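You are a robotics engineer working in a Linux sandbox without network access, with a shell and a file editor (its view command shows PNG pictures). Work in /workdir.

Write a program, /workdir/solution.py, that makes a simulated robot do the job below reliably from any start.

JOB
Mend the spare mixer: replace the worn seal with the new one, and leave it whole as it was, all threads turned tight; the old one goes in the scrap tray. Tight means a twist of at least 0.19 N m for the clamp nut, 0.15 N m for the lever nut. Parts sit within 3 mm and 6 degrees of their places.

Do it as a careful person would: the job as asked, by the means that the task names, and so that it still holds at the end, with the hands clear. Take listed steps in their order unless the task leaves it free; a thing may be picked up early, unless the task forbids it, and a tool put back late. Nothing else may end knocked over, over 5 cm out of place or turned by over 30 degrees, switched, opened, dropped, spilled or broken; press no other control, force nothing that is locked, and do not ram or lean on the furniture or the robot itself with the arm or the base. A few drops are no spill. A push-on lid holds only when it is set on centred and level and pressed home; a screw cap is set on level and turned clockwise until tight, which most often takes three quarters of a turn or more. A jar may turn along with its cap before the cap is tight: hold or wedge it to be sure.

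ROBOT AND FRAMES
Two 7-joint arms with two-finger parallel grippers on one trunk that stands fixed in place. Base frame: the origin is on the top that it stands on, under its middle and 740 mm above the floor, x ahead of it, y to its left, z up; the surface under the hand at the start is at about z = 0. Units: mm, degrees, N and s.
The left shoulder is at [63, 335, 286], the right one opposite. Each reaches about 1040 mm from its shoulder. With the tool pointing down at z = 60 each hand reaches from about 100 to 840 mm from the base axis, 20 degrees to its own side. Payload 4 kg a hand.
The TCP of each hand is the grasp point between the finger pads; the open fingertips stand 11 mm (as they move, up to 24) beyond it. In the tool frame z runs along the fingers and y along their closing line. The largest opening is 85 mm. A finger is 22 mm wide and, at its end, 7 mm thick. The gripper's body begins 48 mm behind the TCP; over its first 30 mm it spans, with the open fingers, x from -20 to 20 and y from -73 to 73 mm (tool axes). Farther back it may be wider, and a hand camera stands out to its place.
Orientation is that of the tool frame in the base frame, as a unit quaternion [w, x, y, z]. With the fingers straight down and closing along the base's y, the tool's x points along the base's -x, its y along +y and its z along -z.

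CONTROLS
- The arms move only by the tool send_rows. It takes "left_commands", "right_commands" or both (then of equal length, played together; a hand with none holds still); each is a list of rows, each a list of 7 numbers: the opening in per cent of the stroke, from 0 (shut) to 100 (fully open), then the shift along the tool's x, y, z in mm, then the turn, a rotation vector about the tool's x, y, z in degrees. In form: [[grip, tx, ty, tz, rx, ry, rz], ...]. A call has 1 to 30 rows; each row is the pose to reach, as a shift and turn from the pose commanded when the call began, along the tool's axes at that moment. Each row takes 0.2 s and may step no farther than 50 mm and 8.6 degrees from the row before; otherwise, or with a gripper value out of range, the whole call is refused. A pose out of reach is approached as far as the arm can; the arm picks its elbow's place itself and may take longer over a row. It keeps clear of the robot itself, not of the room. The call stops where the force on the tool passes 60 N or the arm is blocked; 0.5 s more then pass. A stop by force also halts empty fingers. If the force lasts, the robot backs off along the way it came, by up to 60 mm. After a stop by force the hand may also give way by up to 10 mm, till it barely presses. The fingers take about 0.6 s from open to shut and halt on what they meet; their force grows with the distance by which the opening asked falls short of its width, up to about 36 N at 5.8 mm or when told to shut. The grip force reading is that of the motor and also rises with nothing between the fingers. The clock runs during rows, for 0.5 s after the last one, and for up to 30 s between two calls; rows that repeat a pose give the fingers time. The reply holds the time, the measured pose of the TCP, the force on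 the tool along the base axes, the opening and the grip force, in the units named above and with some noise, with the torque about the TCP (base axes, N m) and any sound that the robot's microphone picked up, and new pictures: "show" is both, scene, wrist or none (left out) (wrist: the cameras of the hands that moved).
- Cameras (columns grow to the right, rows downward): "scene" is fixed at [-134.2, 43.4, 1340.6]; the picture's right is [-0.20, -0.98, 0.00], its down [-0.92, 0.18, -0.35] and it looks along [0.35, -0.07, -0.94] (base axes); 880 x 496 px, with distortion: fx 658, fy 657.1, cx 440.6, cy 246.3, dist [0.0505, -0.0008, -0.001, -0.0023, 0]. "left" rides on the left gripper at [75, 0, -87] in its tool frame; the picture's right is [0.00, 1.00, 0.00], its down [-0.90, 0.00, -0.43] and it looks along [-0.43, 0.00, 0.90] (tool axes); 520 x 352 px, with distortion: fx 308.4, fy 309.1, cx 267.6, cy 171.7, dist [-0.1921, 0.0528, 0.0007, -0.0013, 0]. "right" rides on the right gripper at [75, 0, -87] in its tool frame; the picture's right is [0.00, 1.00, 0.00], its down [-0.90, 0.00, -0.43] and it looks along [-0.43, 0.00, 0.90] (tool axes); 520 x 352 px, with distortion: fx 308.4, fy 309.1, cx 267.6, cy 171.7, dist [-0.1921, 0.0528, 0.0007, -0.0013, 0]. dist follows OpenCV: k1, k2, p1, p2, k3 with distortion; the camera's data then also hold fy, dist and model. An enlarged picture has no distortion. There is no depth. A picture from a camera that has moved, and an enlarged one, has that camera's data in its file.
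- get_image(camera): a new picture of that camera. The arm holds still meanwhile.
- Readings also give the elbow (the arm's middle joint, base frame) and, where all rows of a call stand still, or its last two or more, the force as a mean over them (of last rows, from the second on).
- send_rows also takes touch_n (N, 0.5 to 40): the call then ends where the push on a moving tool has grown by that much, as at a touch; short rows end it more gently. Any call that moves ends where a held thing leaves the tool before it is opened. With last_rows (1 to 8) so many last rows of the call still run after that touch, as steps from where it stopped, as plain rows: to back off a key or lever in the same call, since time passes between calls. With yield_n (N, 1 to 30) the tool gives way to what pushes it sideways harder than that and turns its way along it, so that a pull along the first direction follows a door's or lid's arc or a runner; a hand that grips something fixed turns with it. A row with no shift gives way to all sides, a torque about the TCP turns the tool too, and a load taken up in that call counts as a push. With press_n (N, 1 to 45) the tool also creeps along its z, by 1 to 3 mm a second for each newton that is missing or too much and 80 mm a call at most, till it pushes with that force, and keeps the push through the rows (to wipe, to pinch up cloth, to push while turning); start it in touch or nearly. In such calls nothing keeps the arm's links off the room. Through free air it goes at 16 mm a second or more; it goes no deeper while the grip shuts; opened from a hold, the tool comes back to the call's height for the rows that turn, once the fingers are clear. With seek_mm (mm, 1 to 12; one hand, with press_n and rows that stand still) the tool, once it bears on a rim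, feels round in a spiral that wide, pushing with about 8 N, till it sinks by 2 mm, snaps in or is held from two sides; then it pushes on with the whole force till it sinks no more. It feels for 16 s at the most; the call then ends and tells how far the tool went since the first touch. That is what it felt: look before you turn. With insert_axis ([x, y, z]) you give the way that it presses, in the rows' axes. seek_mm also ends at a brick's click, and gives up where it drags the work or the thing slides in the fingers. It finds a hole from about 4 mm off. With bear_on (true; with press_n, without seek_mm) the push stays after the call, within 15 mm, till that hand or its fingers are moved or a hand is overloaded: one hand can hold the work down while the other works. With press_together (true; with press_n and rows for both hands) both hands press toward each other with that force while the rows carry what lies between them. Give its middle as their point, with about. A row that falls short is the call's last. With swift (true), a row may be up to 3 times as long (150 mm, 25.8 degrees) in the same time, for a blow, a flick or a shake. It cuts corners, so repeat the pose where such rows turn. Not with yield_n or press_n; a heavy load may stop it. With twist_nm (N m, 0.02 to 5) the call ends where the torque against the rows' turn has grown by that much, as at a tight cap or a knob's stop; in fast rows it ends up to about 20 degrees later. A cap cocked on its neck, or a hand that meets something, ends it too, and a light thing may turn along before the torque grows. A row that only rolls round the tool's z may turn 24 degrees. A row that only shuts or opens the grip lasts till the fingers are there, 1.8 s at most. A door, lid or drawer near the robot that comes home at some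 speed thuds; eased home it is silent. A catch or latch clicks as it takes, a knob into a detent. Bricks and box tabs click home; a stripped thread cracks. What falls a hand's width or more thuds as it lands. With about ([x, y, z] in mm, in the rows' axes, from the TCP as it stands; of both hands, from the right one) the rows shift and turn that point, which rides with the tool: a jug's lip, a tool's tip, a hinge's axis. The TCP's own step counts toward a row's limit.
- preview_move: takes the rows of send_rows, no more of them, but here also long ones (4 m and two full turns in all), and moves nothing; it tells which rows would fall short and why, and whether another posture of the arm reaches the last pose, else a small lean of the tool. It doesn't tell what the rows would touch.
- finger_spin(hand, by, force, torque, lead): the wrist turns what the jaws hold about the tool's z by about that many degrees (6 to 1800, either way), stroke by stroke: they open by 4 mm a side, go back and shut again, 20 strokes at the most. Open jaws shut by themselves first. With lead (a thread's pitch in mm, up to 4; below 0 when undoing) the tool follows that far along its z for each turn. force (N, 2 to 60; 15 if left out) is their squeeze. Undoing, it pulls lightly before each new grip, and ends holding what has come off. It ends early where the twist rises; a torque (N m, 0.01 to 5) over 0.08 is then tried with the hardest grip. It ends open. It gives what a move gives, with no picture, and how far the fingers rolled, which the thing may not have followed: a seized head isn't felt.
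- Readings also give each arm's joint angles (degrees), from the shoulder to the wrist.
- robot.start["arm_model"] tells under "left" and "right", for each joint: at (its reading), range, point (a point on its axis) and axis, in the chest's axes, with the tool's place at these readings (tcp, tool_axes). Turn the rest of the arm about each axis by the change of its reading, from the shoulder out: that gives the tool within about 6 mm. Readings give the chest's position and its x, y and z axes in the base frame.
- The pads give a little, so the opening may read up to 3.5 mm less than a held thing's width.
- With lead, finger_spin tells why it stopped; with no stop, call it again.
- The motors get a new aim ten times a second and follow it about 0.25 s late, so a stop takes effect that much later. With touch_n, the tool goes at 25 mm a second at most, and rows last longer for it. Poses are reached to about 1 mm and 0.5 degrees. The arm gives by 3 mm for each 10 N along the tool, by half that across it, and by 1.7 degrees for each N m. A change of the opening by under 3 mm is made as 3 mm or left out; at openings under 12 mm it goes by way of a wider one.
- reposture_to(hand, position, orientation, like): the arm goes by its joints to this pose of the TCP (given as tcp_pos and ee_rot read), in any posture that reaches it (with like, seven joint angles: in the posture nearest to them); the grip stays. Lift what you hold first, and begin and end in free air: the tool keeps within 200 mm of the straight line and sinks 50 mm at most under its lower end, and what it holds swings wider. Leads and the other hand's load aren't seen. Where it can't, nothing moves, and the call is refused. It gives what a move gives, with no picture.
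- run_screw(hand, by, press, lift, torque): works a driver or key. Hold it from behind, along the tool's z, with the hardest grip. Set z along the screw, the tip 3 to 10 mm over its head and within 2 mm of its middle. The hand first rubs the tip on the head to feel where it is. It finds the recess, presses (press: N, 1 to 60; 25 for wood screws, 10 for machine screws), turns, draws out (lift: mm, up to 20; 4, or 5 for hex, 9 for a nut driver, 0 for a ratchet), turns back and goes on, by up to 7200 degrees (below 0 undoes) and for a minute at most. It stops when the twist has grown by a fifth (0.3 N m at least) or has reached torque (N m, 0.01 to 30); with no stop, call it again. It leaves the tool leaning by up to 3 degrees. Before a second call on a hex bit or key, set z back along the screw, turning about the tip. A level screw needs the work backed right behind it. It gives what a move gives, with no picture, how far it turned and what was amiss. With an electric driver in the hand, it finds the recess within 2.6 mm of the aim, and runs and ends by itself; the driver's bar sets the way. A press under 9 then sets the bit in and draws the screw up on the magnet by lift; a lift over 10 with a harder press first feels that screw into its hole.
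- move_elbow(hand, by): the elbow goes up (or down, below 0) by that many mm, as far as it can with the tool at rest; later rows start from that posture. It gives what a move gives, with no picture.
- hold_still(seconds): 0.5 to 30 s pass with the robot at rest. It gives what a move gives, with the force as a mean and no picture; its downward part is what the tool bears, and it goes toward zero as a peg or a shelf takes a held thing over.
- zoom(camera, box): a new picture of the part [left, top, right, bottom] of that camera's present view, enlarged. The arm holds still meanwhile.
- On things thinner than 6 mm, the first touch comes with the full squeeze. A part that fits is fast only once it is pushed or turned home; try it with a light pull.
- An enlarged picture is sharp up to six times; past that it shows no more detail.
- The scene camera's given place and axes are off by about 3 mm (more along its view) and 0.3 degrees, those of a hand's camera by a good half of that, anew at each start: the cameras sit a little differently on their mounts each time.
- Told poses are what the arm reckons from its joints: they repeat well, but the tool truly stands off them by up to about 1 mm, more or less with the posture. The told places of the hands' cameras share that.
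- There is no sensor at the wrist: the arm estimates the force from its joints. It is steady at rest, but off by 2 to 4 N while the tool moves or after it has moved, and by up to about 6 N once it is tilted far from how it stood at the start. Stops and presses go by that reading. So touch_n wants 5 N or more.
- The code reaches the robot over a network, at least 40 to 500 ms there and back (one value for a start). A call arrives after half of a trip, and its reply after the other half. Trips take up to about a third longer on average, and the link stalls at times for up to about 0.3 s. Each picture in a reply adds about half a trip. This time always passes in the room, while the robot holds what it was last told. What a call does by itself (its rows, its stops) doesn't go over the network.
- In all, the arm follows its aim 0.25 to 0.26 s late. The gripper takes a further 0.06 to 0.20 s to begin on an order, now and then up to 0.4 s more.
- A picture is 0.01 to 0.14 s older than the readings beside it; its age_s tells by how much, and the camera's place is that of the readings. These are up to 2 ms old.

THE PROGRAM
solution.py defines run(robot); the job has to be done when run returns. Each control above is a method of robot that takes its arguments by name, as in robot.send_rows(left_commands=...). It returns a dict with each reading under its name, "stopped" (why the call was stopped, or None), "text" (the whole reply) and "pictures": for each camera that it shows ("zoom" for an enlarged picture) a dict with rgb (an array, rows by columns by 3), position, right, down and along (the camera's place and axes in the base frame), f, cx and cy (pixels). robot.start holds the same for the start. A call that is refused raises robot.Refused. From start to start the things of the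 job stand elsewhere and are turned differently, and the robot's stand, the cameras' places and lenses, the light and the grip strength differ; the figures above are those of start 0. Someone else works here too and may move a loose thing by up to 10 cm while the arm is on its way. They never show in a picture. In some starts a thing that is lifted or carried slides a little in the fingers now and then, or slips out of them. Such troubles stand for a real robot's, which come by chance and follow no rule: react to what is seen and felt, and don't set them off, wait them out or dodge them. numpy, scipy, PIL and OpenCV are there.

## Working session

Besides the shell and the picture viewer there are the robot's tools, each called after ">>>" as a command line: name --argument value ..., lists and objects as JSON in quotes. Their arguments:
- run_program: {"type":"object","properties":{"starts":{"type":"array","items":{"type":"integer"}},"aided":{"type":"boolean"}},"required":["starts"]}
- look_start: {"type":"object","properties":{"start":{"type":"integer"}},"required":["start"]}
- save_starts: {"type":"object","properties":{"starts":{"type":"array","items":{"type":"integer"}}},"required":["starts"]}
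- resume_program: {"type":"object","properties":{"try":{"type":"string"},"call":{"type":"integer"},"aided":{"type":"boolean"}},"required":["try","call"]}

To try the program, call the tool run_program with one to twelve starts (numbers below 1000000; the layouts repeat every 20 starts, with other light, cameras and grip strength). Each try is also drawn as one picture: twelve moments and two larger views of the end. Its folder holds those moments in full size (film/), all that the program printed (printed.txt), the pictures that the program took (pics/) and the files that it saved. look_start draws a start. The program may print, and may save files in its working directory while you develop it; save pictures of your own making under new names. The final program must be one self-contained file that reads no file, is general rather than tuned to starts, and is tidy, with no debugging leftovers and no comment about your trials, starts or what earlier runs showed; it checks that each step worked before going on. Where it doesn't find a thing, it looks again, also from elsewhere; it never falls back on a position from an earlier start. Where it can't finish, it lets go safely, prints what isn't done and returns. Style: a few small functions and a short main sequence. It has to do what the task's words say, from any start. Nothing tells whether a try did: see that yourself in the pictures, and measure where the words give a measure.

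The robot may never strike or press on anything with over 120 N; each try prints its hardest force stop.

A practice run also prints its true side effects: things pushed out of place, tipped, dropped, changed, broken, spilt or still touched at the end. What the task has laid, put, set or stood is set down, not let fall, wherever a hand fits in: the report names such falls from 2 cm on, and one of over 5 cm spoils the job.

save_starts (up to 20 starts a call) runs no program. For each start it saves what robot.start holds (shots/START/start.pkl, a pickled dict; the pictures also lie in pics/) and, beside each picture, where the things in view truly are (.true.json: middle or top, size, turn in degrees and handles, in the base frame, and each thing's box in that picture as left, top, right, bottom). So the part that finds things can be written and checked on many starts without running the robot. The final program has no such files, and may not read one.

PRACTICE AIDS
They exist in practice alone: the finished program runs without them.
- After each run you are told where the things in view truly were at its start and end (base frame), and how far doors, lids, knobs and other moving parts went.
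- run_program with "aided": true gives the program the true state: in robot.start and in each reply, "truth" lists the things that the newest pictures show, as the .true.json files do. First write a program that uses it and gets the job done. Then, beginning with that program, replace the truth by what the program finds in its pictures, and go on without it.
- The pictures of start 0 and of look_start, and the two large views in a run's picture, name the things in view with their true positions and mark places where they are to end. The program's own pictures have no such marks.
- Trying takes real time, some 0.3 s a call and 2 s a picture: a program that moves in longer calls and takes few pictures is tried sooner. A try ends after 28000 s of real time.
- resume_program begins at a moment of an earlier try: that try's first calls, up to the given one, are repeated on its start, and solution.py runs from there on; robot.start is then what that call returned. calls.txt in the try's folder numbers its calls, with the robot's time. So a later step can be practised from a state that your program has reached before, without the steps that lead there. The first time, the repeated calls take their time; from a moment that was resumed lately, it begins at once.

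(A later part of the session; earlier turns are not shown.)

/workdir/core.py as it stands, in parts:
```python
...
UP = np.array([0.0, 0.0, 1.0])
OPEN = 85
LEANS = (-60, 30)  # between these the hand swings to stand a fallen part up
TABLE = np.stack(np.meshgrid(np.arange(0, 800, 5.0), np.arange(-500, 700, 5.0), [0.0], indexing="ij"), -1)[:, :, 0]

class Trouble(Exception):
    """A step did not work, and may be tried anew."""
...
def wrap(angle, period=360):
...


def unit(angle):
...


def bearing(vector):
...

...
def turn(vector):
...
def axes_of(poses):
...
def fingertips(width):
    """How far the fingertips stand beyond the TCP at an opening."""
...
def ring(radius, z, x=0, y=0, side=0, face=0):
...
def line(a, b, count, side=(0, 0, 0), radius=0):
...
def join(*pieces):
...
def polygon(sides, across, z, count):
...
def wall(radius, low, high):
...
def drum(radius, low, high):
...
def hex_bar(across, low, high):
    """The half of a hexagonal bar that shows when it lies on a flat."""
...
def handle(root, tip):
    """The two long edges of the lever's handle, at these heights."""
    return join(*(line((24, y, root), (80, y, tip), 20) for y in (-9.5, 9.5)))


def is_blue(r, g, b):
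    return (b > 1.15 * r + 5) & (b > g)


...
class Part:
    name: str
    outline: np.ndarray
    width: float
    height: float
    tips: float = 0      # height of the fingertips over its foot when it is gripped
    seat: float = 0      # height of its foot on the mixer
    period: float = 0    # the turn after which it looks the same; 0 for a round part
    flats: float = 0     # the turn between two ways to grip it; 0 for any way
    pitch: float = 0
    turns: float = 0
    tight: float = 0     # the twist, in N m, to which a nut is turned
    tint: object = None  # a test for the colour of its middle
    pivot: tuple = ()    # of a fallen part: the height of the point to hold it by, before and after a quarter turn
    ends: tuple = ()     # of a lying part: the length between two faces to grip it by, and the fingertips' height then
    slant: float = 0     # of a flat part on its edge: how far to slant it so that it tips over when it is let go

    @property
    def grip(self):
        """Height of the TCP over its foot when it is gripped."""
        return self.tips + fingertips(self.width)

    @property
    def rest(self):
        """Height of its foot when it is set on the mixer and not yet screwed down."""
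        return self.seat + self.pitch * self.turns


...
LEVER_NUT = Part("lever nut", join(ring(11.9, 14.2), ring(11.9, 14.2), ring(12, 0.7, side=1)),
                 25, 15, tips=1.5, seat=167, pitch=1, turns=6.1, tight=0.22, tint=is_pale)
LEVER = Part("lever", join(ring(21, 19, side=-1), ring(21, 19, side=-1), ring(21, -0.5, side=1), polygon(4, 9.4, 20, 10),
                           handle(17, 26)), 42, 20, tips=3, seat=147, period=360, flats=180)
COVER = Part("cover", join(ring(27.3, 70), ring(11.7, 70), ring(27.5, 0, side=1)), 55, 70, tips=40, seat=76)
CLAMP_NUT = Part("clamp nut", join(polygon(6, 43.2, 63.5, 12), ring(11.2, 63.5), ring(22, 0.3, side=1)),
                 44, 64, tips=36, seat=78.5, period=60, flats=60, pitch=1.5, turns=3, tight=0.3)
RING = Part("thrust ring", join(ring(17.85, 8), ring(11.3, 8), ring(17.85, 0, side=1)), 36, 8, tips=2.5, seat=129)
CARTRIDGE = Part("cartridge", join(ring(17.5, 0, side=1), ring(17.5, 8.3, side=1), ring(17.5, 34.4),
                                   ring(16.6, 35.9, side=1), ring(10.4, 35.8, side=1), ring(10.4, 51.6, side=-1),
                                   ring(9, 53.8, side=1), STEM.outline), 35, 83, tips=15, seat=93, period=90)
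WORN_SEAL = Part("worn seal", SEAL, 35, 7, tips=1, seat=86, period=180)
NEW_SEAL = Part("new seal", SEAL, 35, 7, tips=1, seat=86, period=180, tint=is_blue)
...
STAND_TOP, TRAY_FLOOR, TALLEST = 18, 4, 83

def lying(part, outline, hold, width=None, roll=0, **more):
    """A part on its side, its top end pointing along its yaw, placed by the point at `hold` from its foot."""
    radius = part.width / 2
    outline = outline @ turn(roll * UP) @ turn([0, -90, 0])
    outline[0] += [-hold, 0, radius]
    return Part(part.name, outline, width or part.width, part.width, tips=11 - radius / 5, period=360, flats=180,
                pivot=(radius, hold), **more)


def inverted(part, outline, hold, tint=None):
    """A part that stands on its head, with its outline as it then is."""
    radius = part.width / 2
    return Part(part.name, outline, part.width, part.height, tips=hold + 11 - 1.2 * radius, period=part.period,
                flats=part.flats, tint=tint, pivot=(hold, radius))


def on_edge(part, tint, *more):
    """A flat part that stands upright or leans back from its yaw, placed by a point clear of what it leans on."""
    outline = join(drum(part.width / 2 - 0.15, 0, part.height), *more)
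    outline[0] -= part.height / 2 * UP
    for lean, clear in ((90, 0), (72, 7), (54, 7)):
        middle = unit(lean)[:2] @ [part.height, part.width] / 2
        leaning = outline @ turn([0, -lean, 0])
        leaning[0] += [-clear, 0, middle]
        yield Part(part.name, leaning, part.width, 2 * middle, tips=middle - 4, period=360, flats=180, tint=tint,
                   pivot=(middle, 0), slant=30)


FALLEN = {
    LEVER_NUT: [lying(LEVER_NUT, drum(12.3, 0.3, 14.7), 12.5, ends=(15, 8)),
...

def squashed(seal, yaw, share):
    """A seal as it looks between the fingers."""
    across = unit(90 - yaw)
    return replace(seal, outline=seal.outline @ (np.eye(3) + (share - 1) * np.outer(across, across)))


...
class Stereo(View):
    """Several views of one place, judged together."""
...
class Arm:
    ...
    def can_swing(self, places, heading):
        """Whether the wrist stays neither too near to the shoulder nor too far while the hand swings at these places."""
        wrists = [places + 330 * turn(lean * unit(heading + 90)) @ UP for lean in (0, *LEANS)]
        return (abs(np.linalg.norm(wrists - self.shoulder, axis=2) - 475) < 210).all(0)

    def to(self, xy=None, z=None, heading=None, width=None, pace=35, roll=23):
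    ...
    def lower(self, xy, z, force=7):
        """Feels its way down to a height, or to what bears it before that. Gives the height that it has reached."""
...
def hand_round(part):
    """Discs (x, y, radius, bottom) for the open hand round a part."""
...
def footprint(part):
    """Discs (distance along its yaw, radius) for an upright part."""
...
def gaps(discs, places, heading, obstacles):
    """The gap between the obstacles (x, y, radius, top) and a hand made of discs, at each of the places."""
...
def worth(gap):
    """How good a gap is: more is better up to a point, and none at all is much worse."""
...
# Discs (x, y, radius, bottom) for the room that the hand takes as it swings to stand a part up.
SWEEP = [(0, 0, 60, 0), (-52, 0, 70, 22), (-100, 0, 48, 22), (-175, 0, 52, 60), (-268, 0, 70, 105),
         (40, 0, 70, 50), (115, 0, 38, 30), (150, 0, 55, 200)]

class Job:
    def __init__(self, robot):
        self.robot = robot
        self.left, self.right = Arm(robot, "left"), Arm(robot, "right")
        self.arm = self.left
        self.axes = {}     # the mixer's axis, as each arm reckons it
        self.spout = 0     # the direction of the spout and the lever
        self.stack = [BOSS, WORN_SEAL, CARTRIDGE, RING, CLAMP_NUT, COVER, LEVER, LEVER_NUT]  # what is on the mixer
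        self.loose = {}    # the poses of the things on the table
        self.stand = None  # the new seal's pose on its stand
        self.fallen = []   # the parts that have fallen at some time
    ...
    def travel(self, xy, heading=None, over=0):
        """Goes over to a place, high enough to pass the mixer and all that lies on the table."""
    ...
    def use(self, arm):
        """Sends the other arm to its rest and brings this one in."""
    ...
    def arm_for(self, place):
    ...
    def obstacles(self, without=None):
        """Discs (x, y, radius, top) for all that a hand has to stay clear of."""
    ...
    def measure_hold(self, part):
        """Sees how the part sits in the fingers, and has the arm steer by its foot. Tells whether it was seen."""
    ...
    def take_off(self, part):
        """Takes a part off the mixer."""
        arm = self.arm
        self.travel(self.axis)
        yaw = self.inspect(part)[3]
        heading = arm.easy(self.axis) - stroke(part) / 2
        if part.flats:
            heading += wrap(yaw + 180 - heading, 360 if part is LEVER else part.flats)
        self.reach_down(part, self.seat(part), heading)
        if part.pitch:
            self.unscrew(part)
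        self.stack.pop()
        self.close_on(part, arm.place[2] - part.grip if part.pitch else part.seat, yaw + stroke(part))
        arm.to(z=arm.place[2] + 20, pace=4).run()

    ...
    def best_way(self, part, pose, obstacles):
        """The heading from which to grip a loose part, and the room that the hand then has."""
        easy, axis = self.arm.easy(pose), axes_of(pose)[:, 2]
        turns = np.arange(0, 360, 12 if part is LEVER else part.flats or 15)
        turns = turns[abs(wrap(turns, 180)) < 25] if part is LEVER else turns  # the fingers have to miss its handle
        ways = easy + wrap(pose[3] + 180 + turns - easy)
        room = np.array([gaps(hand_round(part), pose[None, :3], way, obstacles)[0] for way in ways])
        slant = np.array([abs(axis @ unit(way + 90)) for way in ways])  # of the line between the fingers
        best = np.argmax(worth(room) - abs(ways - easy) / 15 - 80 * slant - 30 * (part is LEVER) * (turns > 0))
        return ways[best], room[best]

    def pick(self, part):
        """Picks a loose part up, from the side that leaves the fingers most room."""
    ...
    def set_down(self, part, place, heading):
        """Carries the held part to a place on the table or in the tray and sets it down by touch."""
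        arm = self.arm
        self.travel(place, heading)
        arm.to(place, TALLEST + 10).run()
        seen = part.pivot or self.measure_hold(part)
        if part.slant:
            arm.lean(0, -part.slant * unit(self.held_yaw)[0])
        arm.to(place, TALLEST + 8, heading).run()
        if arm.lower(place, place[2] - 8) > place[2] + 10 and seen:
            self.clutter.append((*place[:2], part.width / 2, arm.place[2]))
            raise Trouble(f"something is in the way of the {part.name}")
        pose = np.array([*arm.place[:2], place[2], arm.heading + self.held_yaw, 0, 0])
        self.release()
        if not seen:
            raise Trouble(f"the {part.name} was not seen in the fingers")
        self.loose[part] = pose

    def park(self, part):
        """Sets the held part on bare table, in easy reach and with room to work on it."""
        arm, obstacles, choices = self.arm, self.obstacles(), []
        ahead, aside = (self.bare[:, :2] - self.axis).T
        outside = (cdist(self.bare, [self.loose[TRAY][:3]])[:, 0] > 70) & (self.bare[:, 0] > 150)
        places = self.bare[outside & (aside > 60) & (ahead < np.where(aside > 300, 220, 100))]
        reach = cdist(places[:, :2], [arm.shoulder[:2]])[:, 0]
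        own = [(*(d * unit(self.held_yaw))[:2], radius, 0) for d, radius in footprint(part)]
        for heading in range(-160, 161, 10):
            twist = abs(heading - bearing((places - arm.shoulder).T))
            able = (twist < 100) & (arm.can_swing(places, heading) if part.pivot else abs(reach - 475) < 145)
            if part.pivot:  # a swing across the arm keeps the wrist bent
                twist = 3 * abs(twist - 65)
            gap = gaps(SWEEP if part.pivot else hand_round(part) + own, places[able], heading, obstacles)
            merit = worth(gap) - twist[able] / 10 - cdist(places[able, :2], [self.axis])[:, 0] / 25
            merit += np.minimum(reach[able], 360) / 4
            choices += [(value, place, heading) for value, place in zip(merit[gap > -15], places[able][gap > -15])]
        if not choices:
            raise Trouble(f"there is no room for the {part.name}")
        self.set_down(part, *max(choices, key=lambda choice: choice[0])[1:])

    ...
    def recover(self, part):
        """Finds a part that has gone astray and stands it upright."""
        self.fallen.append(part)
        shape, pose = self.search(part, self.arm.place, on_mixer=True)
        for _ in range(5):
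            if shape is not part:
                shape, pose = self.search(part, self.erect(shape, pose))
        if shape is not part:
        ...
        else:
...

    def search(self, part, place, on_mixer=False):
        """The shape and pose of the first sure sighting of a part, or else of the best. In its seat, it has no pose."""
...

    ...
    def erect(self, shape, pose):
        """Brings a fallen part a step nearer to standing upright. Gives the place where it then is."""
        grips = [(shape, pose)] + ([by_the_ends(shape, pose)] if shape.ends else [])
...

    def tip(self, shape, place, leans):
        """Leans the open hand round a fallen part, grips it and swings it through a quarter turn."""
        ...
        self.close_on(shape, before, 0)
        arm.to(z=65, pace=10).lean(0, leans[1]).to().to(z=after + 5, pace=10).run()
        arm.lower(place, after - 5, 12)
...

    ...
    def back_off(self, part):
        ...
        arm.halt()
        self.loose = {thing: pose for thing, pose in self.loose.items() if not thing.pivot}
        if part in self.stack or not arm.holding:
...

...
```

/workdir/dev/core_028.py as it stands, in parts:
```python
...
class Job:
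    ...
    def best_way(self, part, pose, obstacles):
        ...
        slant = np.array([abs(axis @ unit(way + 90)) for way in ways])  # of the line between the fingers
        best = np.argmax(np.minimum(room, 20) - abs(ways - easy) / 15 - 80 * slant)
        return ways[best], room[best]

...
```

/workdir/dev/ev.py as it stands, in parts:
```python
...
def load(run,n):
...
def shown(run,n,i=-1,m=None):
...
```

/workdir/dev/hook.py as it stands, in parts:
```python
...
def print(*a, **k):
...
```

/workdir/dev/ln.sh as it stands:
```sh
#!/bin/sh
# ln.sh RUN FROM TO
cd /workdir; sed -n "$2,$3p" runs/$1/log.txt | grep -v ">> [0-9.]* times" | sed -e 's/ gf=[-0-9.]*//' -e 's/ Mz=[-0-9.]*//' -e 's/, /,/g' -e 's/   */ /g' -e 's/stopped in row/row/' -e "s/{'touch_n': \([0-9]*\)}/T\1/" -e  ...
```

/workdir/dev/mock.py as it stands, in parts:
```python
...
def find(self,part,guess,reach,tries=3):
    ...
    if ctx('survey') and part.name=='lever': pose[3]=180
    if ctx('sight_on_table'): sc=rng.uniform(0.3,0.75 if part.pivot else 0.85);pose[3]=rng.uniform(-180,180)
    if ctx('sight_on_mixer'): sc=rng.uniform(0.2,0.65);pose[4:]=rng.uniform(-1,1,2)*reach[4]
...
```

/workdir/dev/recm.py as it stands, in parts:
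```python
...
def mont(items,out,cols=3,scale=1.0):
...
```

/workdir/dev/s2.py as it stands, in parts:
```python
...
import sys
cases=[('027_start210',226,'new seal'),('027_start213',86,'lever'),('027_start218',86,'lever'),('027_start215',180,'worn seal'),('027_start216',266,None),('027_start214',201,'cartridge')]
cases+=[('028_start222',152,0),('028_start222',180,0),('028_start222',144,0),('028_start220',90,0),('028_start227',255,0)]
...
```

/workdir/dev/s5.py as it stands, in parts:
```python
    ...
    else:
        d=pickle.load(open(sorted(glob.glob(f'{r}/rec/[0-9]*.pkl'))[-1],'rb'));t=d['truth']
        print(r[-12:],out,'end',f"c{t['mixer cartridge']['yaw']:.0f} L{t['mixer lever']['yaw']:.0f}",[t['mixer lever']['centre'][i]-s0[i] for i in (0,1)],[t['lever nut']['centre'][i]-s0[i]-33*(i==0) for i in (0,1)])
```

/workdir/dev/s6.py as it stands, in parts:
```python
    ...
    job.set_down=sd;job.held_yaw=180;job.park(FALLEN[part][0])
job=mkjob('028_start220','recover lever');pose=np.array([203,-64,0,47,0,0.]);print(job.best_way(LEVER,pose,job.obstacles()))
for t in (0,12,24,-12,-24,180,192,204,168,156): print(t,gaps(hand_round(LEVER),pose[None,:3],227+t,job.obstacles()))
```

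```bash
cd /workdir/dev && python3 - <<'E'
from ev import *
items=[shown('029_start232',83,0),shown('029_start232',83,3),shown('029_start232',90),shown('029_start232',119),shown('029_start237',97),shown('029_start238',85),shown('029_start238',89)]
items.append((load('029_start232',116)[0].rgb,'232/116'))
mont(items,'/tmp/m.png',4,0.75)
E
cd ..; W=150 dev/ln.sh 029_start234 372 453 | grep -vE "travel l|\[0\.[0-4]|set_down|overlook"
```

```text
[260] release l p=[463.8,96.8,216.5] F=[1.7,0.8,-2.9] w=54.5 
[261] back_off l p=[464.6,96.7,236.1] F=[-0.3,-0.7,-3.3] w=54.5 
== recover thrust ring call=261
== sight_on_mixer thrust ring call=261
== sight_on_table thrust ring call=265
 FIND 269 sight_on_table thrust ring [0.65,0.65,0.45] [479.7 115.5 6.9 0. 1.1 0.6] err=[-1.3 -0.5 -1.1] 0.0 tilt=15.0 1.6s
 FIND 269 sight_on_table thrust ring/1 [0.52,0.52] [501.8 88.6 1.1 -9.1 0.7 2.2] err=[ 20.8 -27.4 -6.9] 152.9 tilt=15.0 4.3s
 FIND 269 sight_on_table thrust ring/3 [0.64,0.63,0.41] [ 480.3 109.9 1.2 -105.7 -3. -1.2] err=[-0.7 -6.1 -6.8] 56.3 tilt=15.0 3.5s
 FIND 269 sight_on_table thrust ring [0.75,0.75,0.75] [479.7 114. 11.9 -0. -12.5 10.1] err=[-1.3 -2. 3.9] 0.0 tilt=15.0 9.4s
== pick thrust ring call=269
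 FIND 271 spot thrust ring [0.67,0.67,0.67] [480.3 114.3 11.9 -0. -12.5 10.1] err=[-0.7 -1.7 3.9] 0.0 tilt=15.0 0.9s
 FIND 272 spot thrust ring [0.78,0.78,0.77] [479.6 114.2 11.9 -0. -12.5 10.1] err=[-1.4 -1.8 3.9] 0.0 tilt=15.0 0.8s
[274] pick l p=[479.5,114.5,117.4] F=[-0.1,0.5,-2.4] w=50.4 
 FIND 276 pick thrust ring [0.78,0.36,0.33] [478.8 113.8 8.9 -0. -12.5 10.1] err=[-2.2 -2.2 0.9] 0.0 tilt=15.0 0.7s
[278] reach_down l p=[484.3,122.8,44.8] F=[1.0,0.2,0.1] w=50.4 
[279] reach_down l T7 p=[485.4,121.9,44.6] F=[1.2,-0.7,0.3] w=50.4 STOP row 3 touch
SAY thrust ring: the fingers do not get down round the thrust ring
== back_off thrust ring call=279
[280] back_off l p=[485.7,122.0,235.7] F=[2.2,-1.0,-0.5] w=50.4 
== pick thrust ring call=280
 FIND 282 spot thrust ring [0.69,0.69,0.69] [482.2 113.5 11.9 -0. -12.5 10.1] err=[-0.8 -2.5 3.9] 0.0 tilt=15.0 1.2s
 FIND 283 spot thrust ring [0.76,0.76,0.76] [481.5 113.6 11.9 -0. -12.5 10.1] err=[-1.5 -2.4 3.9] 0.0 tilt=15.0 0.5s
[285] pick l p=[481.4,113.9,118.1] F=[-0.1,-1.1,-3.1] w=50.4 
 FIND 287 pick thrust ring [0.8,0.8,0.22] [480.3 112.6 7.7 -0. -12.5 10.1] err=[-2.7 -3.4 -0.3] 0.0 tilt=15.0 0.3s
[288] reach_down l p=[487.1,120.8,67.9] F=[-0.6,-0.7,-3.0] w=50.4 
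[289] reach_down l p=[488.0,120.2,46.8] F=[-0.1,-1.8,4.2] w=50.4 
[290] reach_down l T7 p=[488.5,120.1,46.5] F=[-0.5,-1.3,0.6] w=50.4 STOP row 3 touch
SAY thrust ring: the fingers do not get down round the thrust ring
== back_off thrust ring call=290
[291] back_off l p=[488.8,118.4,234.7] F=[-0.9,0.1,-0.9] w=50.4 
== pick thrust ring call=291
 FIND 293 spot thrust ring [0.64,0.64,0.64] [480. 115. 11.9 -0. -12.5 10.1] err=[ 0. -2. 3.9] 0.0 tilt=15.0 1.4s
 FIND 294 spot thrust ring [0.79,0.79,0.79] [479.4 114.9 11.9 -0. -12.5 10.1] err=[-0.6 -2.1 3.9] 0.0 tilt=15.0 0.1s
[297] pick l T7 p=[479.0,115.1,67.6] F=[1.9,-2.1,-3.0] w=50.4 
 FIND 298 pick thrust ring [0.78,0.78,0.78] [479.9 115.8 9.1 -0. -12.5 10.1] err=[-0.1 -1.2 1.1] 0.0 tilt=15.0 0.7s
[299] reach_down l p=[486.1,124.1,67.7] F=[-0.8,-0.3,-1.4] w=50.4 
[301] reach_down l T7 p=[483.2,121.1,32.6] F=[-1.5,-3.1,-0.5] w=50.4 
[302] close_on l p=[484.1,121.3,33.1] F=[-1.0,-2.3,-0.1] w=38.0 
[303] pick l p=[479.6,115.3,63.6] F=[-0.1,-1.0,-1.0] w=0.0 
== put_on thrust ring call=303
SAY thrust ring: the thrust ring is not seen in the fingers
== back_off thrust ring call=305
== park thrust ring call=306
[313] release l p=[570.5,229.7,23.9] F=[0.7,-1.9,-0.8] w=14.0 
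SAY thrust ring: the thrust ring was not seen in the fingers
== back_off thrust ring call=313
```

View /tmp/m.png

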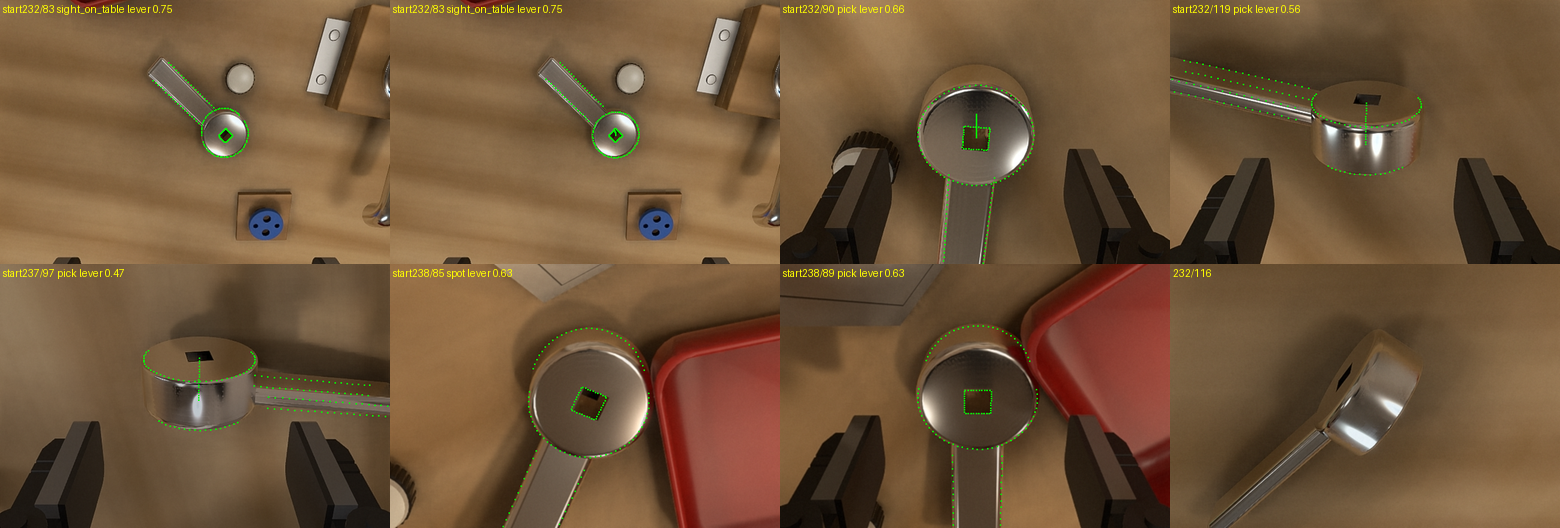

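```bash
cd /workdir && python3 - <<'E'
s=open('core.py').read()
def rep(a,b,n=1):
    global s
    assert s.count(a)==n,(s.count(a),a)
    s=s.replace(a,b)
def between(a,b): return s[s.index(a):s.index(b,s.index(a))]
rep("LEANS = (-60, 30)","LEANS = (-54, 35)")
rep(between("    pivot: tuple = ()","\n    @property"),'''    other: tuple = ()    # another grip: its shift along the yaw, its turn, its width and the fingertips' height
    fallen: bool = False
    pivot: tuple = ()    # of a fallen part: the height of the point to hold it by, before and after a quarter turn
    slant: float = 0     # of a flat part on its edge: how far to slant it so that it tips over when it is let go
''')
rep('''    """The two long edges of the lever's handle, at these heights."""
    return join(*(line((24, y, root), (80, y, tip), 20) for y in (-9.5, 9.5)))
''','''    """The two long edges of the lever's handle, at these heights."""
    return join(*(line((24, y, root), (80, y, tip), 20) for y in (-9.5, 9.5)))


def handle_end(z):
    return line((END, -8, z), (END, 8, z), 24)
''')
rep("OPEN = 85\n","OPEN = 85\nEND = 87\n")
rep("handle(17, 26)), 42, 20, tips=3, seat=147, period=360, flats=180)","handle(17, 26), handle_end(27)),\n             42, 20, tips=3, seat=147, period=360, flats=360, other=(50, 0, 19, 12))")
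rep(between("def lying(part","def on_edge"),'''def lying(part, outline, hold, width=None, roll=0, **more):
    """A part on its side, its top end pointing along its yaw, placed by the point at `hold` from its foot."""
    radius = part.width / 2
    outline = outline @ turn(roll * UP) @ turn([0, -90, 0])
    outline[0] += [-hold, 0, radius]
    return Part(part.name, outline, width or part.width, part.width, tips=11 - radius / 5, period=360, flats=180,
                fallen=True, pivot=(radius, hold), **more)


def inverted(part, outline, hold, **more):
    """A part that stands on its head, with its outline as it then is."""
    radius = part.width / 2
    return Part(part.name, outline, part.width, part.height, tips=hold + 11 - 1.2 * radius, period=part.period,
                flats=min(part.flats, 180), fallen=True, pivot=(hold, radius), **more)


''')
rep("                   pivot=(middle, 0), slant=30)","                   fallen=True, slant=30)")
rep(between("FALLEN = {","def squashed"),'''LEVER_ON_SIDE = [lying(LEVER, join(drum(21, 0, 19.5), handle(14, 23), handle(19, 28)), 10, roll=r) for r in (82, -82)]
FALLEN = {
    LEVER_NUT: [lying(LEVER_NUT, drum(12.3, 0.3, 14.7), 12.5, other=(-5, 90, 15, 8)),
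                inverted(LEVER_NUT, join(drum(12, 0.7, 14.5), ring(3, 15)), 12.5, tint=is_dark)],
    LEVER: [*LEVER_ON_SIDE, inverted(LEVER, join(drum(21, 1, 21), polygon(4, 9.4, 21, 10), handle(9, 5), handle_end(5)),
                                     17, other=(50, 0, 19, 2))],
    COVER: [lying(COVER, drum(27.5, 0, 70), 42, other=(-7, 90, 70, 30)),
            inverted(COVER, join(drum(27.4, 0, 70), ring(25.5, 70), ring(11.7, 3, side=-1)), 42)],
    CLAMP_NUT: [lying(CLAMP_NUT, join(wall(22, 0, 18), ring(22, 0, side=1, face=-1), hex_bar(43, 18, 63.5)), 38, 48,
                      other=(-6, 90, 64, 29)),
                inverted(CLAMP_NUT, join(ring(22, 64), ring(20.2, 64), ring(11.2, 7, side=-1), polygon(6, 44, 46, 6)),
                         38)],
    RING: [*on_edge(RING, is_dark, ring(11.3, 8, face=1))],
    CARTRIDGE: [lying(CARTRIDGE, join(drum(17.5, 0, 35), ring(17.5, 8.3, side=1), drum(10.4, 36, 53), wall(5, 54, 72)),
                      24, other=(-6, 90, 36, 29))],
    WORN_SEAL: [*on_edge(WORN_SEAL, is_dark)],
    NEW_SEAL: [*on_edge(NEW_SEAL, is_blue)],
}


def grips(shape, pose):
    """A part and its pose as they are, and told for its other grip, which only serves to bring it into the open."""
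    yield shape, pose
    if shape.other:
        along, angle, width, tips = shape.other
        outline = shape.outline.copy()
        outline[0, :, 0] -= along
        yield (replace(shape, outline=outline @ turn(angle * UP), width=width, tips=tips, flats=180, fallen=True, pivot=()),
               pose + [*(along * axes_of(pose)[:, 0]), angle, 0, 0])


''')
rep("        return (abs(np.linalg.norm(wrists - self.shoulder, axis=2) - 475) < 210).all(0)","        return (abs(np.linalg.norm(wrists - self.shoulder, axis=2) - 510) < 175).all(0)")
rep(between("SWEEP = [","\n\nclass Job"),'''SWEEP = [(0, 0, 60, 0), (-30, 0, 72, 26), (-105, 0, 50, 45), (-165, 0, 55, 85), (-240, 0, 65, 125),
         (25, 0, 72, 45), (110, 0, 40, 14), (170, 0, 55, 190)]
''')
rep("heading += wrap(yaw + 180 - heading, 360 if part is LEVER else part.flats)","heading += wrap(yaw + 180 - heading, part.flats)")
rep(between("        turns = np.arange(0, 360, 12","        room = np.array"),'''        ways = easy + wrap(pose[3] + 180 + np.arange(0, 360, part.flats or 15) - easy)
''')
rep(" - 80 * slant - 30 * (part is LEVER) * (turns > 0))"," - 80 * slant)")
rep("seen = part.pivot or self.measure_hold(part)","seen = part.fallen or self.measure_hold(part)")
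rep(between("        own = [(*(d * unit","            merit += np.min"),'''        discs = SWEEP if part.fallen else hand_round(part) + [(-d, 0, radius, 0) for d, radius in footprint(part)]
        for heading in range(-160, 161, 10):
            twist = heading - bearing((places - arm.shoulder).T)
            if part.fallen:  # a swing aslant of the arm, with its long half away from the elbow, keeps the wrist bent
                twist = 3 * (arm.sign * twist - 60)
            able = (abs(twist) < 100) & (arm.can_swing(places, heading) if part.fallen else abs(reach - 475) < 145)
            gap = gaps(discs, places[able], heading, obstacles)
            merit = worth(gap) - abs(twist[able]) / 10 - cdist(places[able, :2], [self.axis])[:, 0] / 25
''')
rep(between('        """Finds a part that has gone astray','    def search('),'''        """Finds a part that has gone astray and stands it upright, with room to grip it."""
        self.fallen.append(part)
        shape, pose = self.search(part, self.arm.place, on_mixer=True)
        if pose is None:
            return self.stack.append(part)
        for _ in range(6):
            shape, pose = max(grips(shape, pose), key=lambda grip: min(3, self.best_way(*grip, self.obstacles())[1]))
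            if shape is part:
                return self.loose.update({part: pose})
            place = self.topple(shape, pose) if shape in LEVER_ON_SIDE else self.erect(shape, pose)
            shape, pose = self.search(part, place)
        raise Trouble(f"the {part.name} was not stood upright")

''')
rep(between('        """Brings a fallen part a step nearer','    def tip('),'''        """Carries a fallen part into the open and turns it a step nearer to upright. Gives the place where it then is."""
        self.loose[shape] = pose
        self.pick(shape)
        self.park(shape)
        place = self.loose.pop(shape)[:3]
        if shape.pivot:
            self.tip(shape, place, LEANS if abs(self.held_yaw) > 90 else LEANS[::-1])
        return place

    def topple(self, shape, pose):
        """Pushes a part that lies on its side over onto its foot. Gives the place where it then is."""
        self.use(self.arm_for(pose))
        arm, way, easy = self.arm, unit(pose[3]), self.arm.easy(pose)
        self.travel(pose[:3] + 28 * way, easy + wrap(pose[3] + 90 - easy, 180))
        arm.to(pose[:3] + 28 * way, TALLEST + 35, width=0).run()
        arm.lower(None, pose[2] + 0.75 * shape.height + fingertips(0))
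        arm.to(pose[:3] - 8 * way, pace=5).run(touch_n=10)
        return pose[:3] - 30 * way

''')
rep("to(z=after + 5, pace=10)","to(z=after + 7, pace=10)")
rep("if not thing.pivot}","if not thing.fallen}")
open('core.py','w').write(s)
E
sed -i 's/if part.pivot else/if part.fallen else/' dev/hook.py dev/mock.py
cd dev && cat > s7.py <<'E'
from ev import *
import core
def top(end,z): return join(ring(21, 19, side=-1), ring(21, 19, side=-1), ring(21, -0.5, side=1), polygon(4, 9.4, 20, 10),handle(17, 26),line((end,-8,z),(end,8,z),24))
cases=[('029_start232',83),('028_start220',90),('029_start238',82),('027_start218',86)]
for r in glob.glob('/workdir/runs/02[5789]*'):
    for f in glob.glob(r+'/rec/[0-9]*.pkl'):
        pass
for run,n in cases:
    v,d=load(run,n);k=max((k for k in d['finds']),key=lambda k:k['fits'][0][0]);S=Stereo([load(run,m)[0] for m in k['views']]);p=k['fits'][0][1]*[1,1,0,1,0,0]+[0,0,4,0,0,0]
    inv=FALLEN[LEVER][2]
    out=[]
    for end,z in((86,27),(87,27),(88,27),(87,29),(88,25)):
        out.append(round(S.find(replace(LEVER,outline=top(end,z)),p,[5,5,2.9,12,3,3])[0][0],2))
    o2=[]
    for end,z in((86,5),(88,5),(89,5),(90,5),(88,2)):
        o2.append(round(S.find(replace(inv,outline=join(drum(21, 1, 21), polygon(4, 9.4, 21, 10), handle(9, 5),line((end,-8,z),(end,8,z),24))),p,[5,5,2.9,12,3,3])[0][0],2))
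    print(run,k['true'][4],np.array(out)*100,np.array(o2)*100)
E
python3 s7.py
```

```text
029_start232 0.0 [75. 71. 68. 68. 71.] [71. 70. 68. 68. 71.]
028_start220 0.0 [70. 68. 65. 67. 65.] [56. 60. 61. 60. 58.]
029_start238 0.0 [70. 69. 66. 67. 68.] [57. 57. 58. 57. 57.]
027_start218 174.0 [58. 58. 58. 57. 58.] [66. 66. 66. 66. 64.]
```

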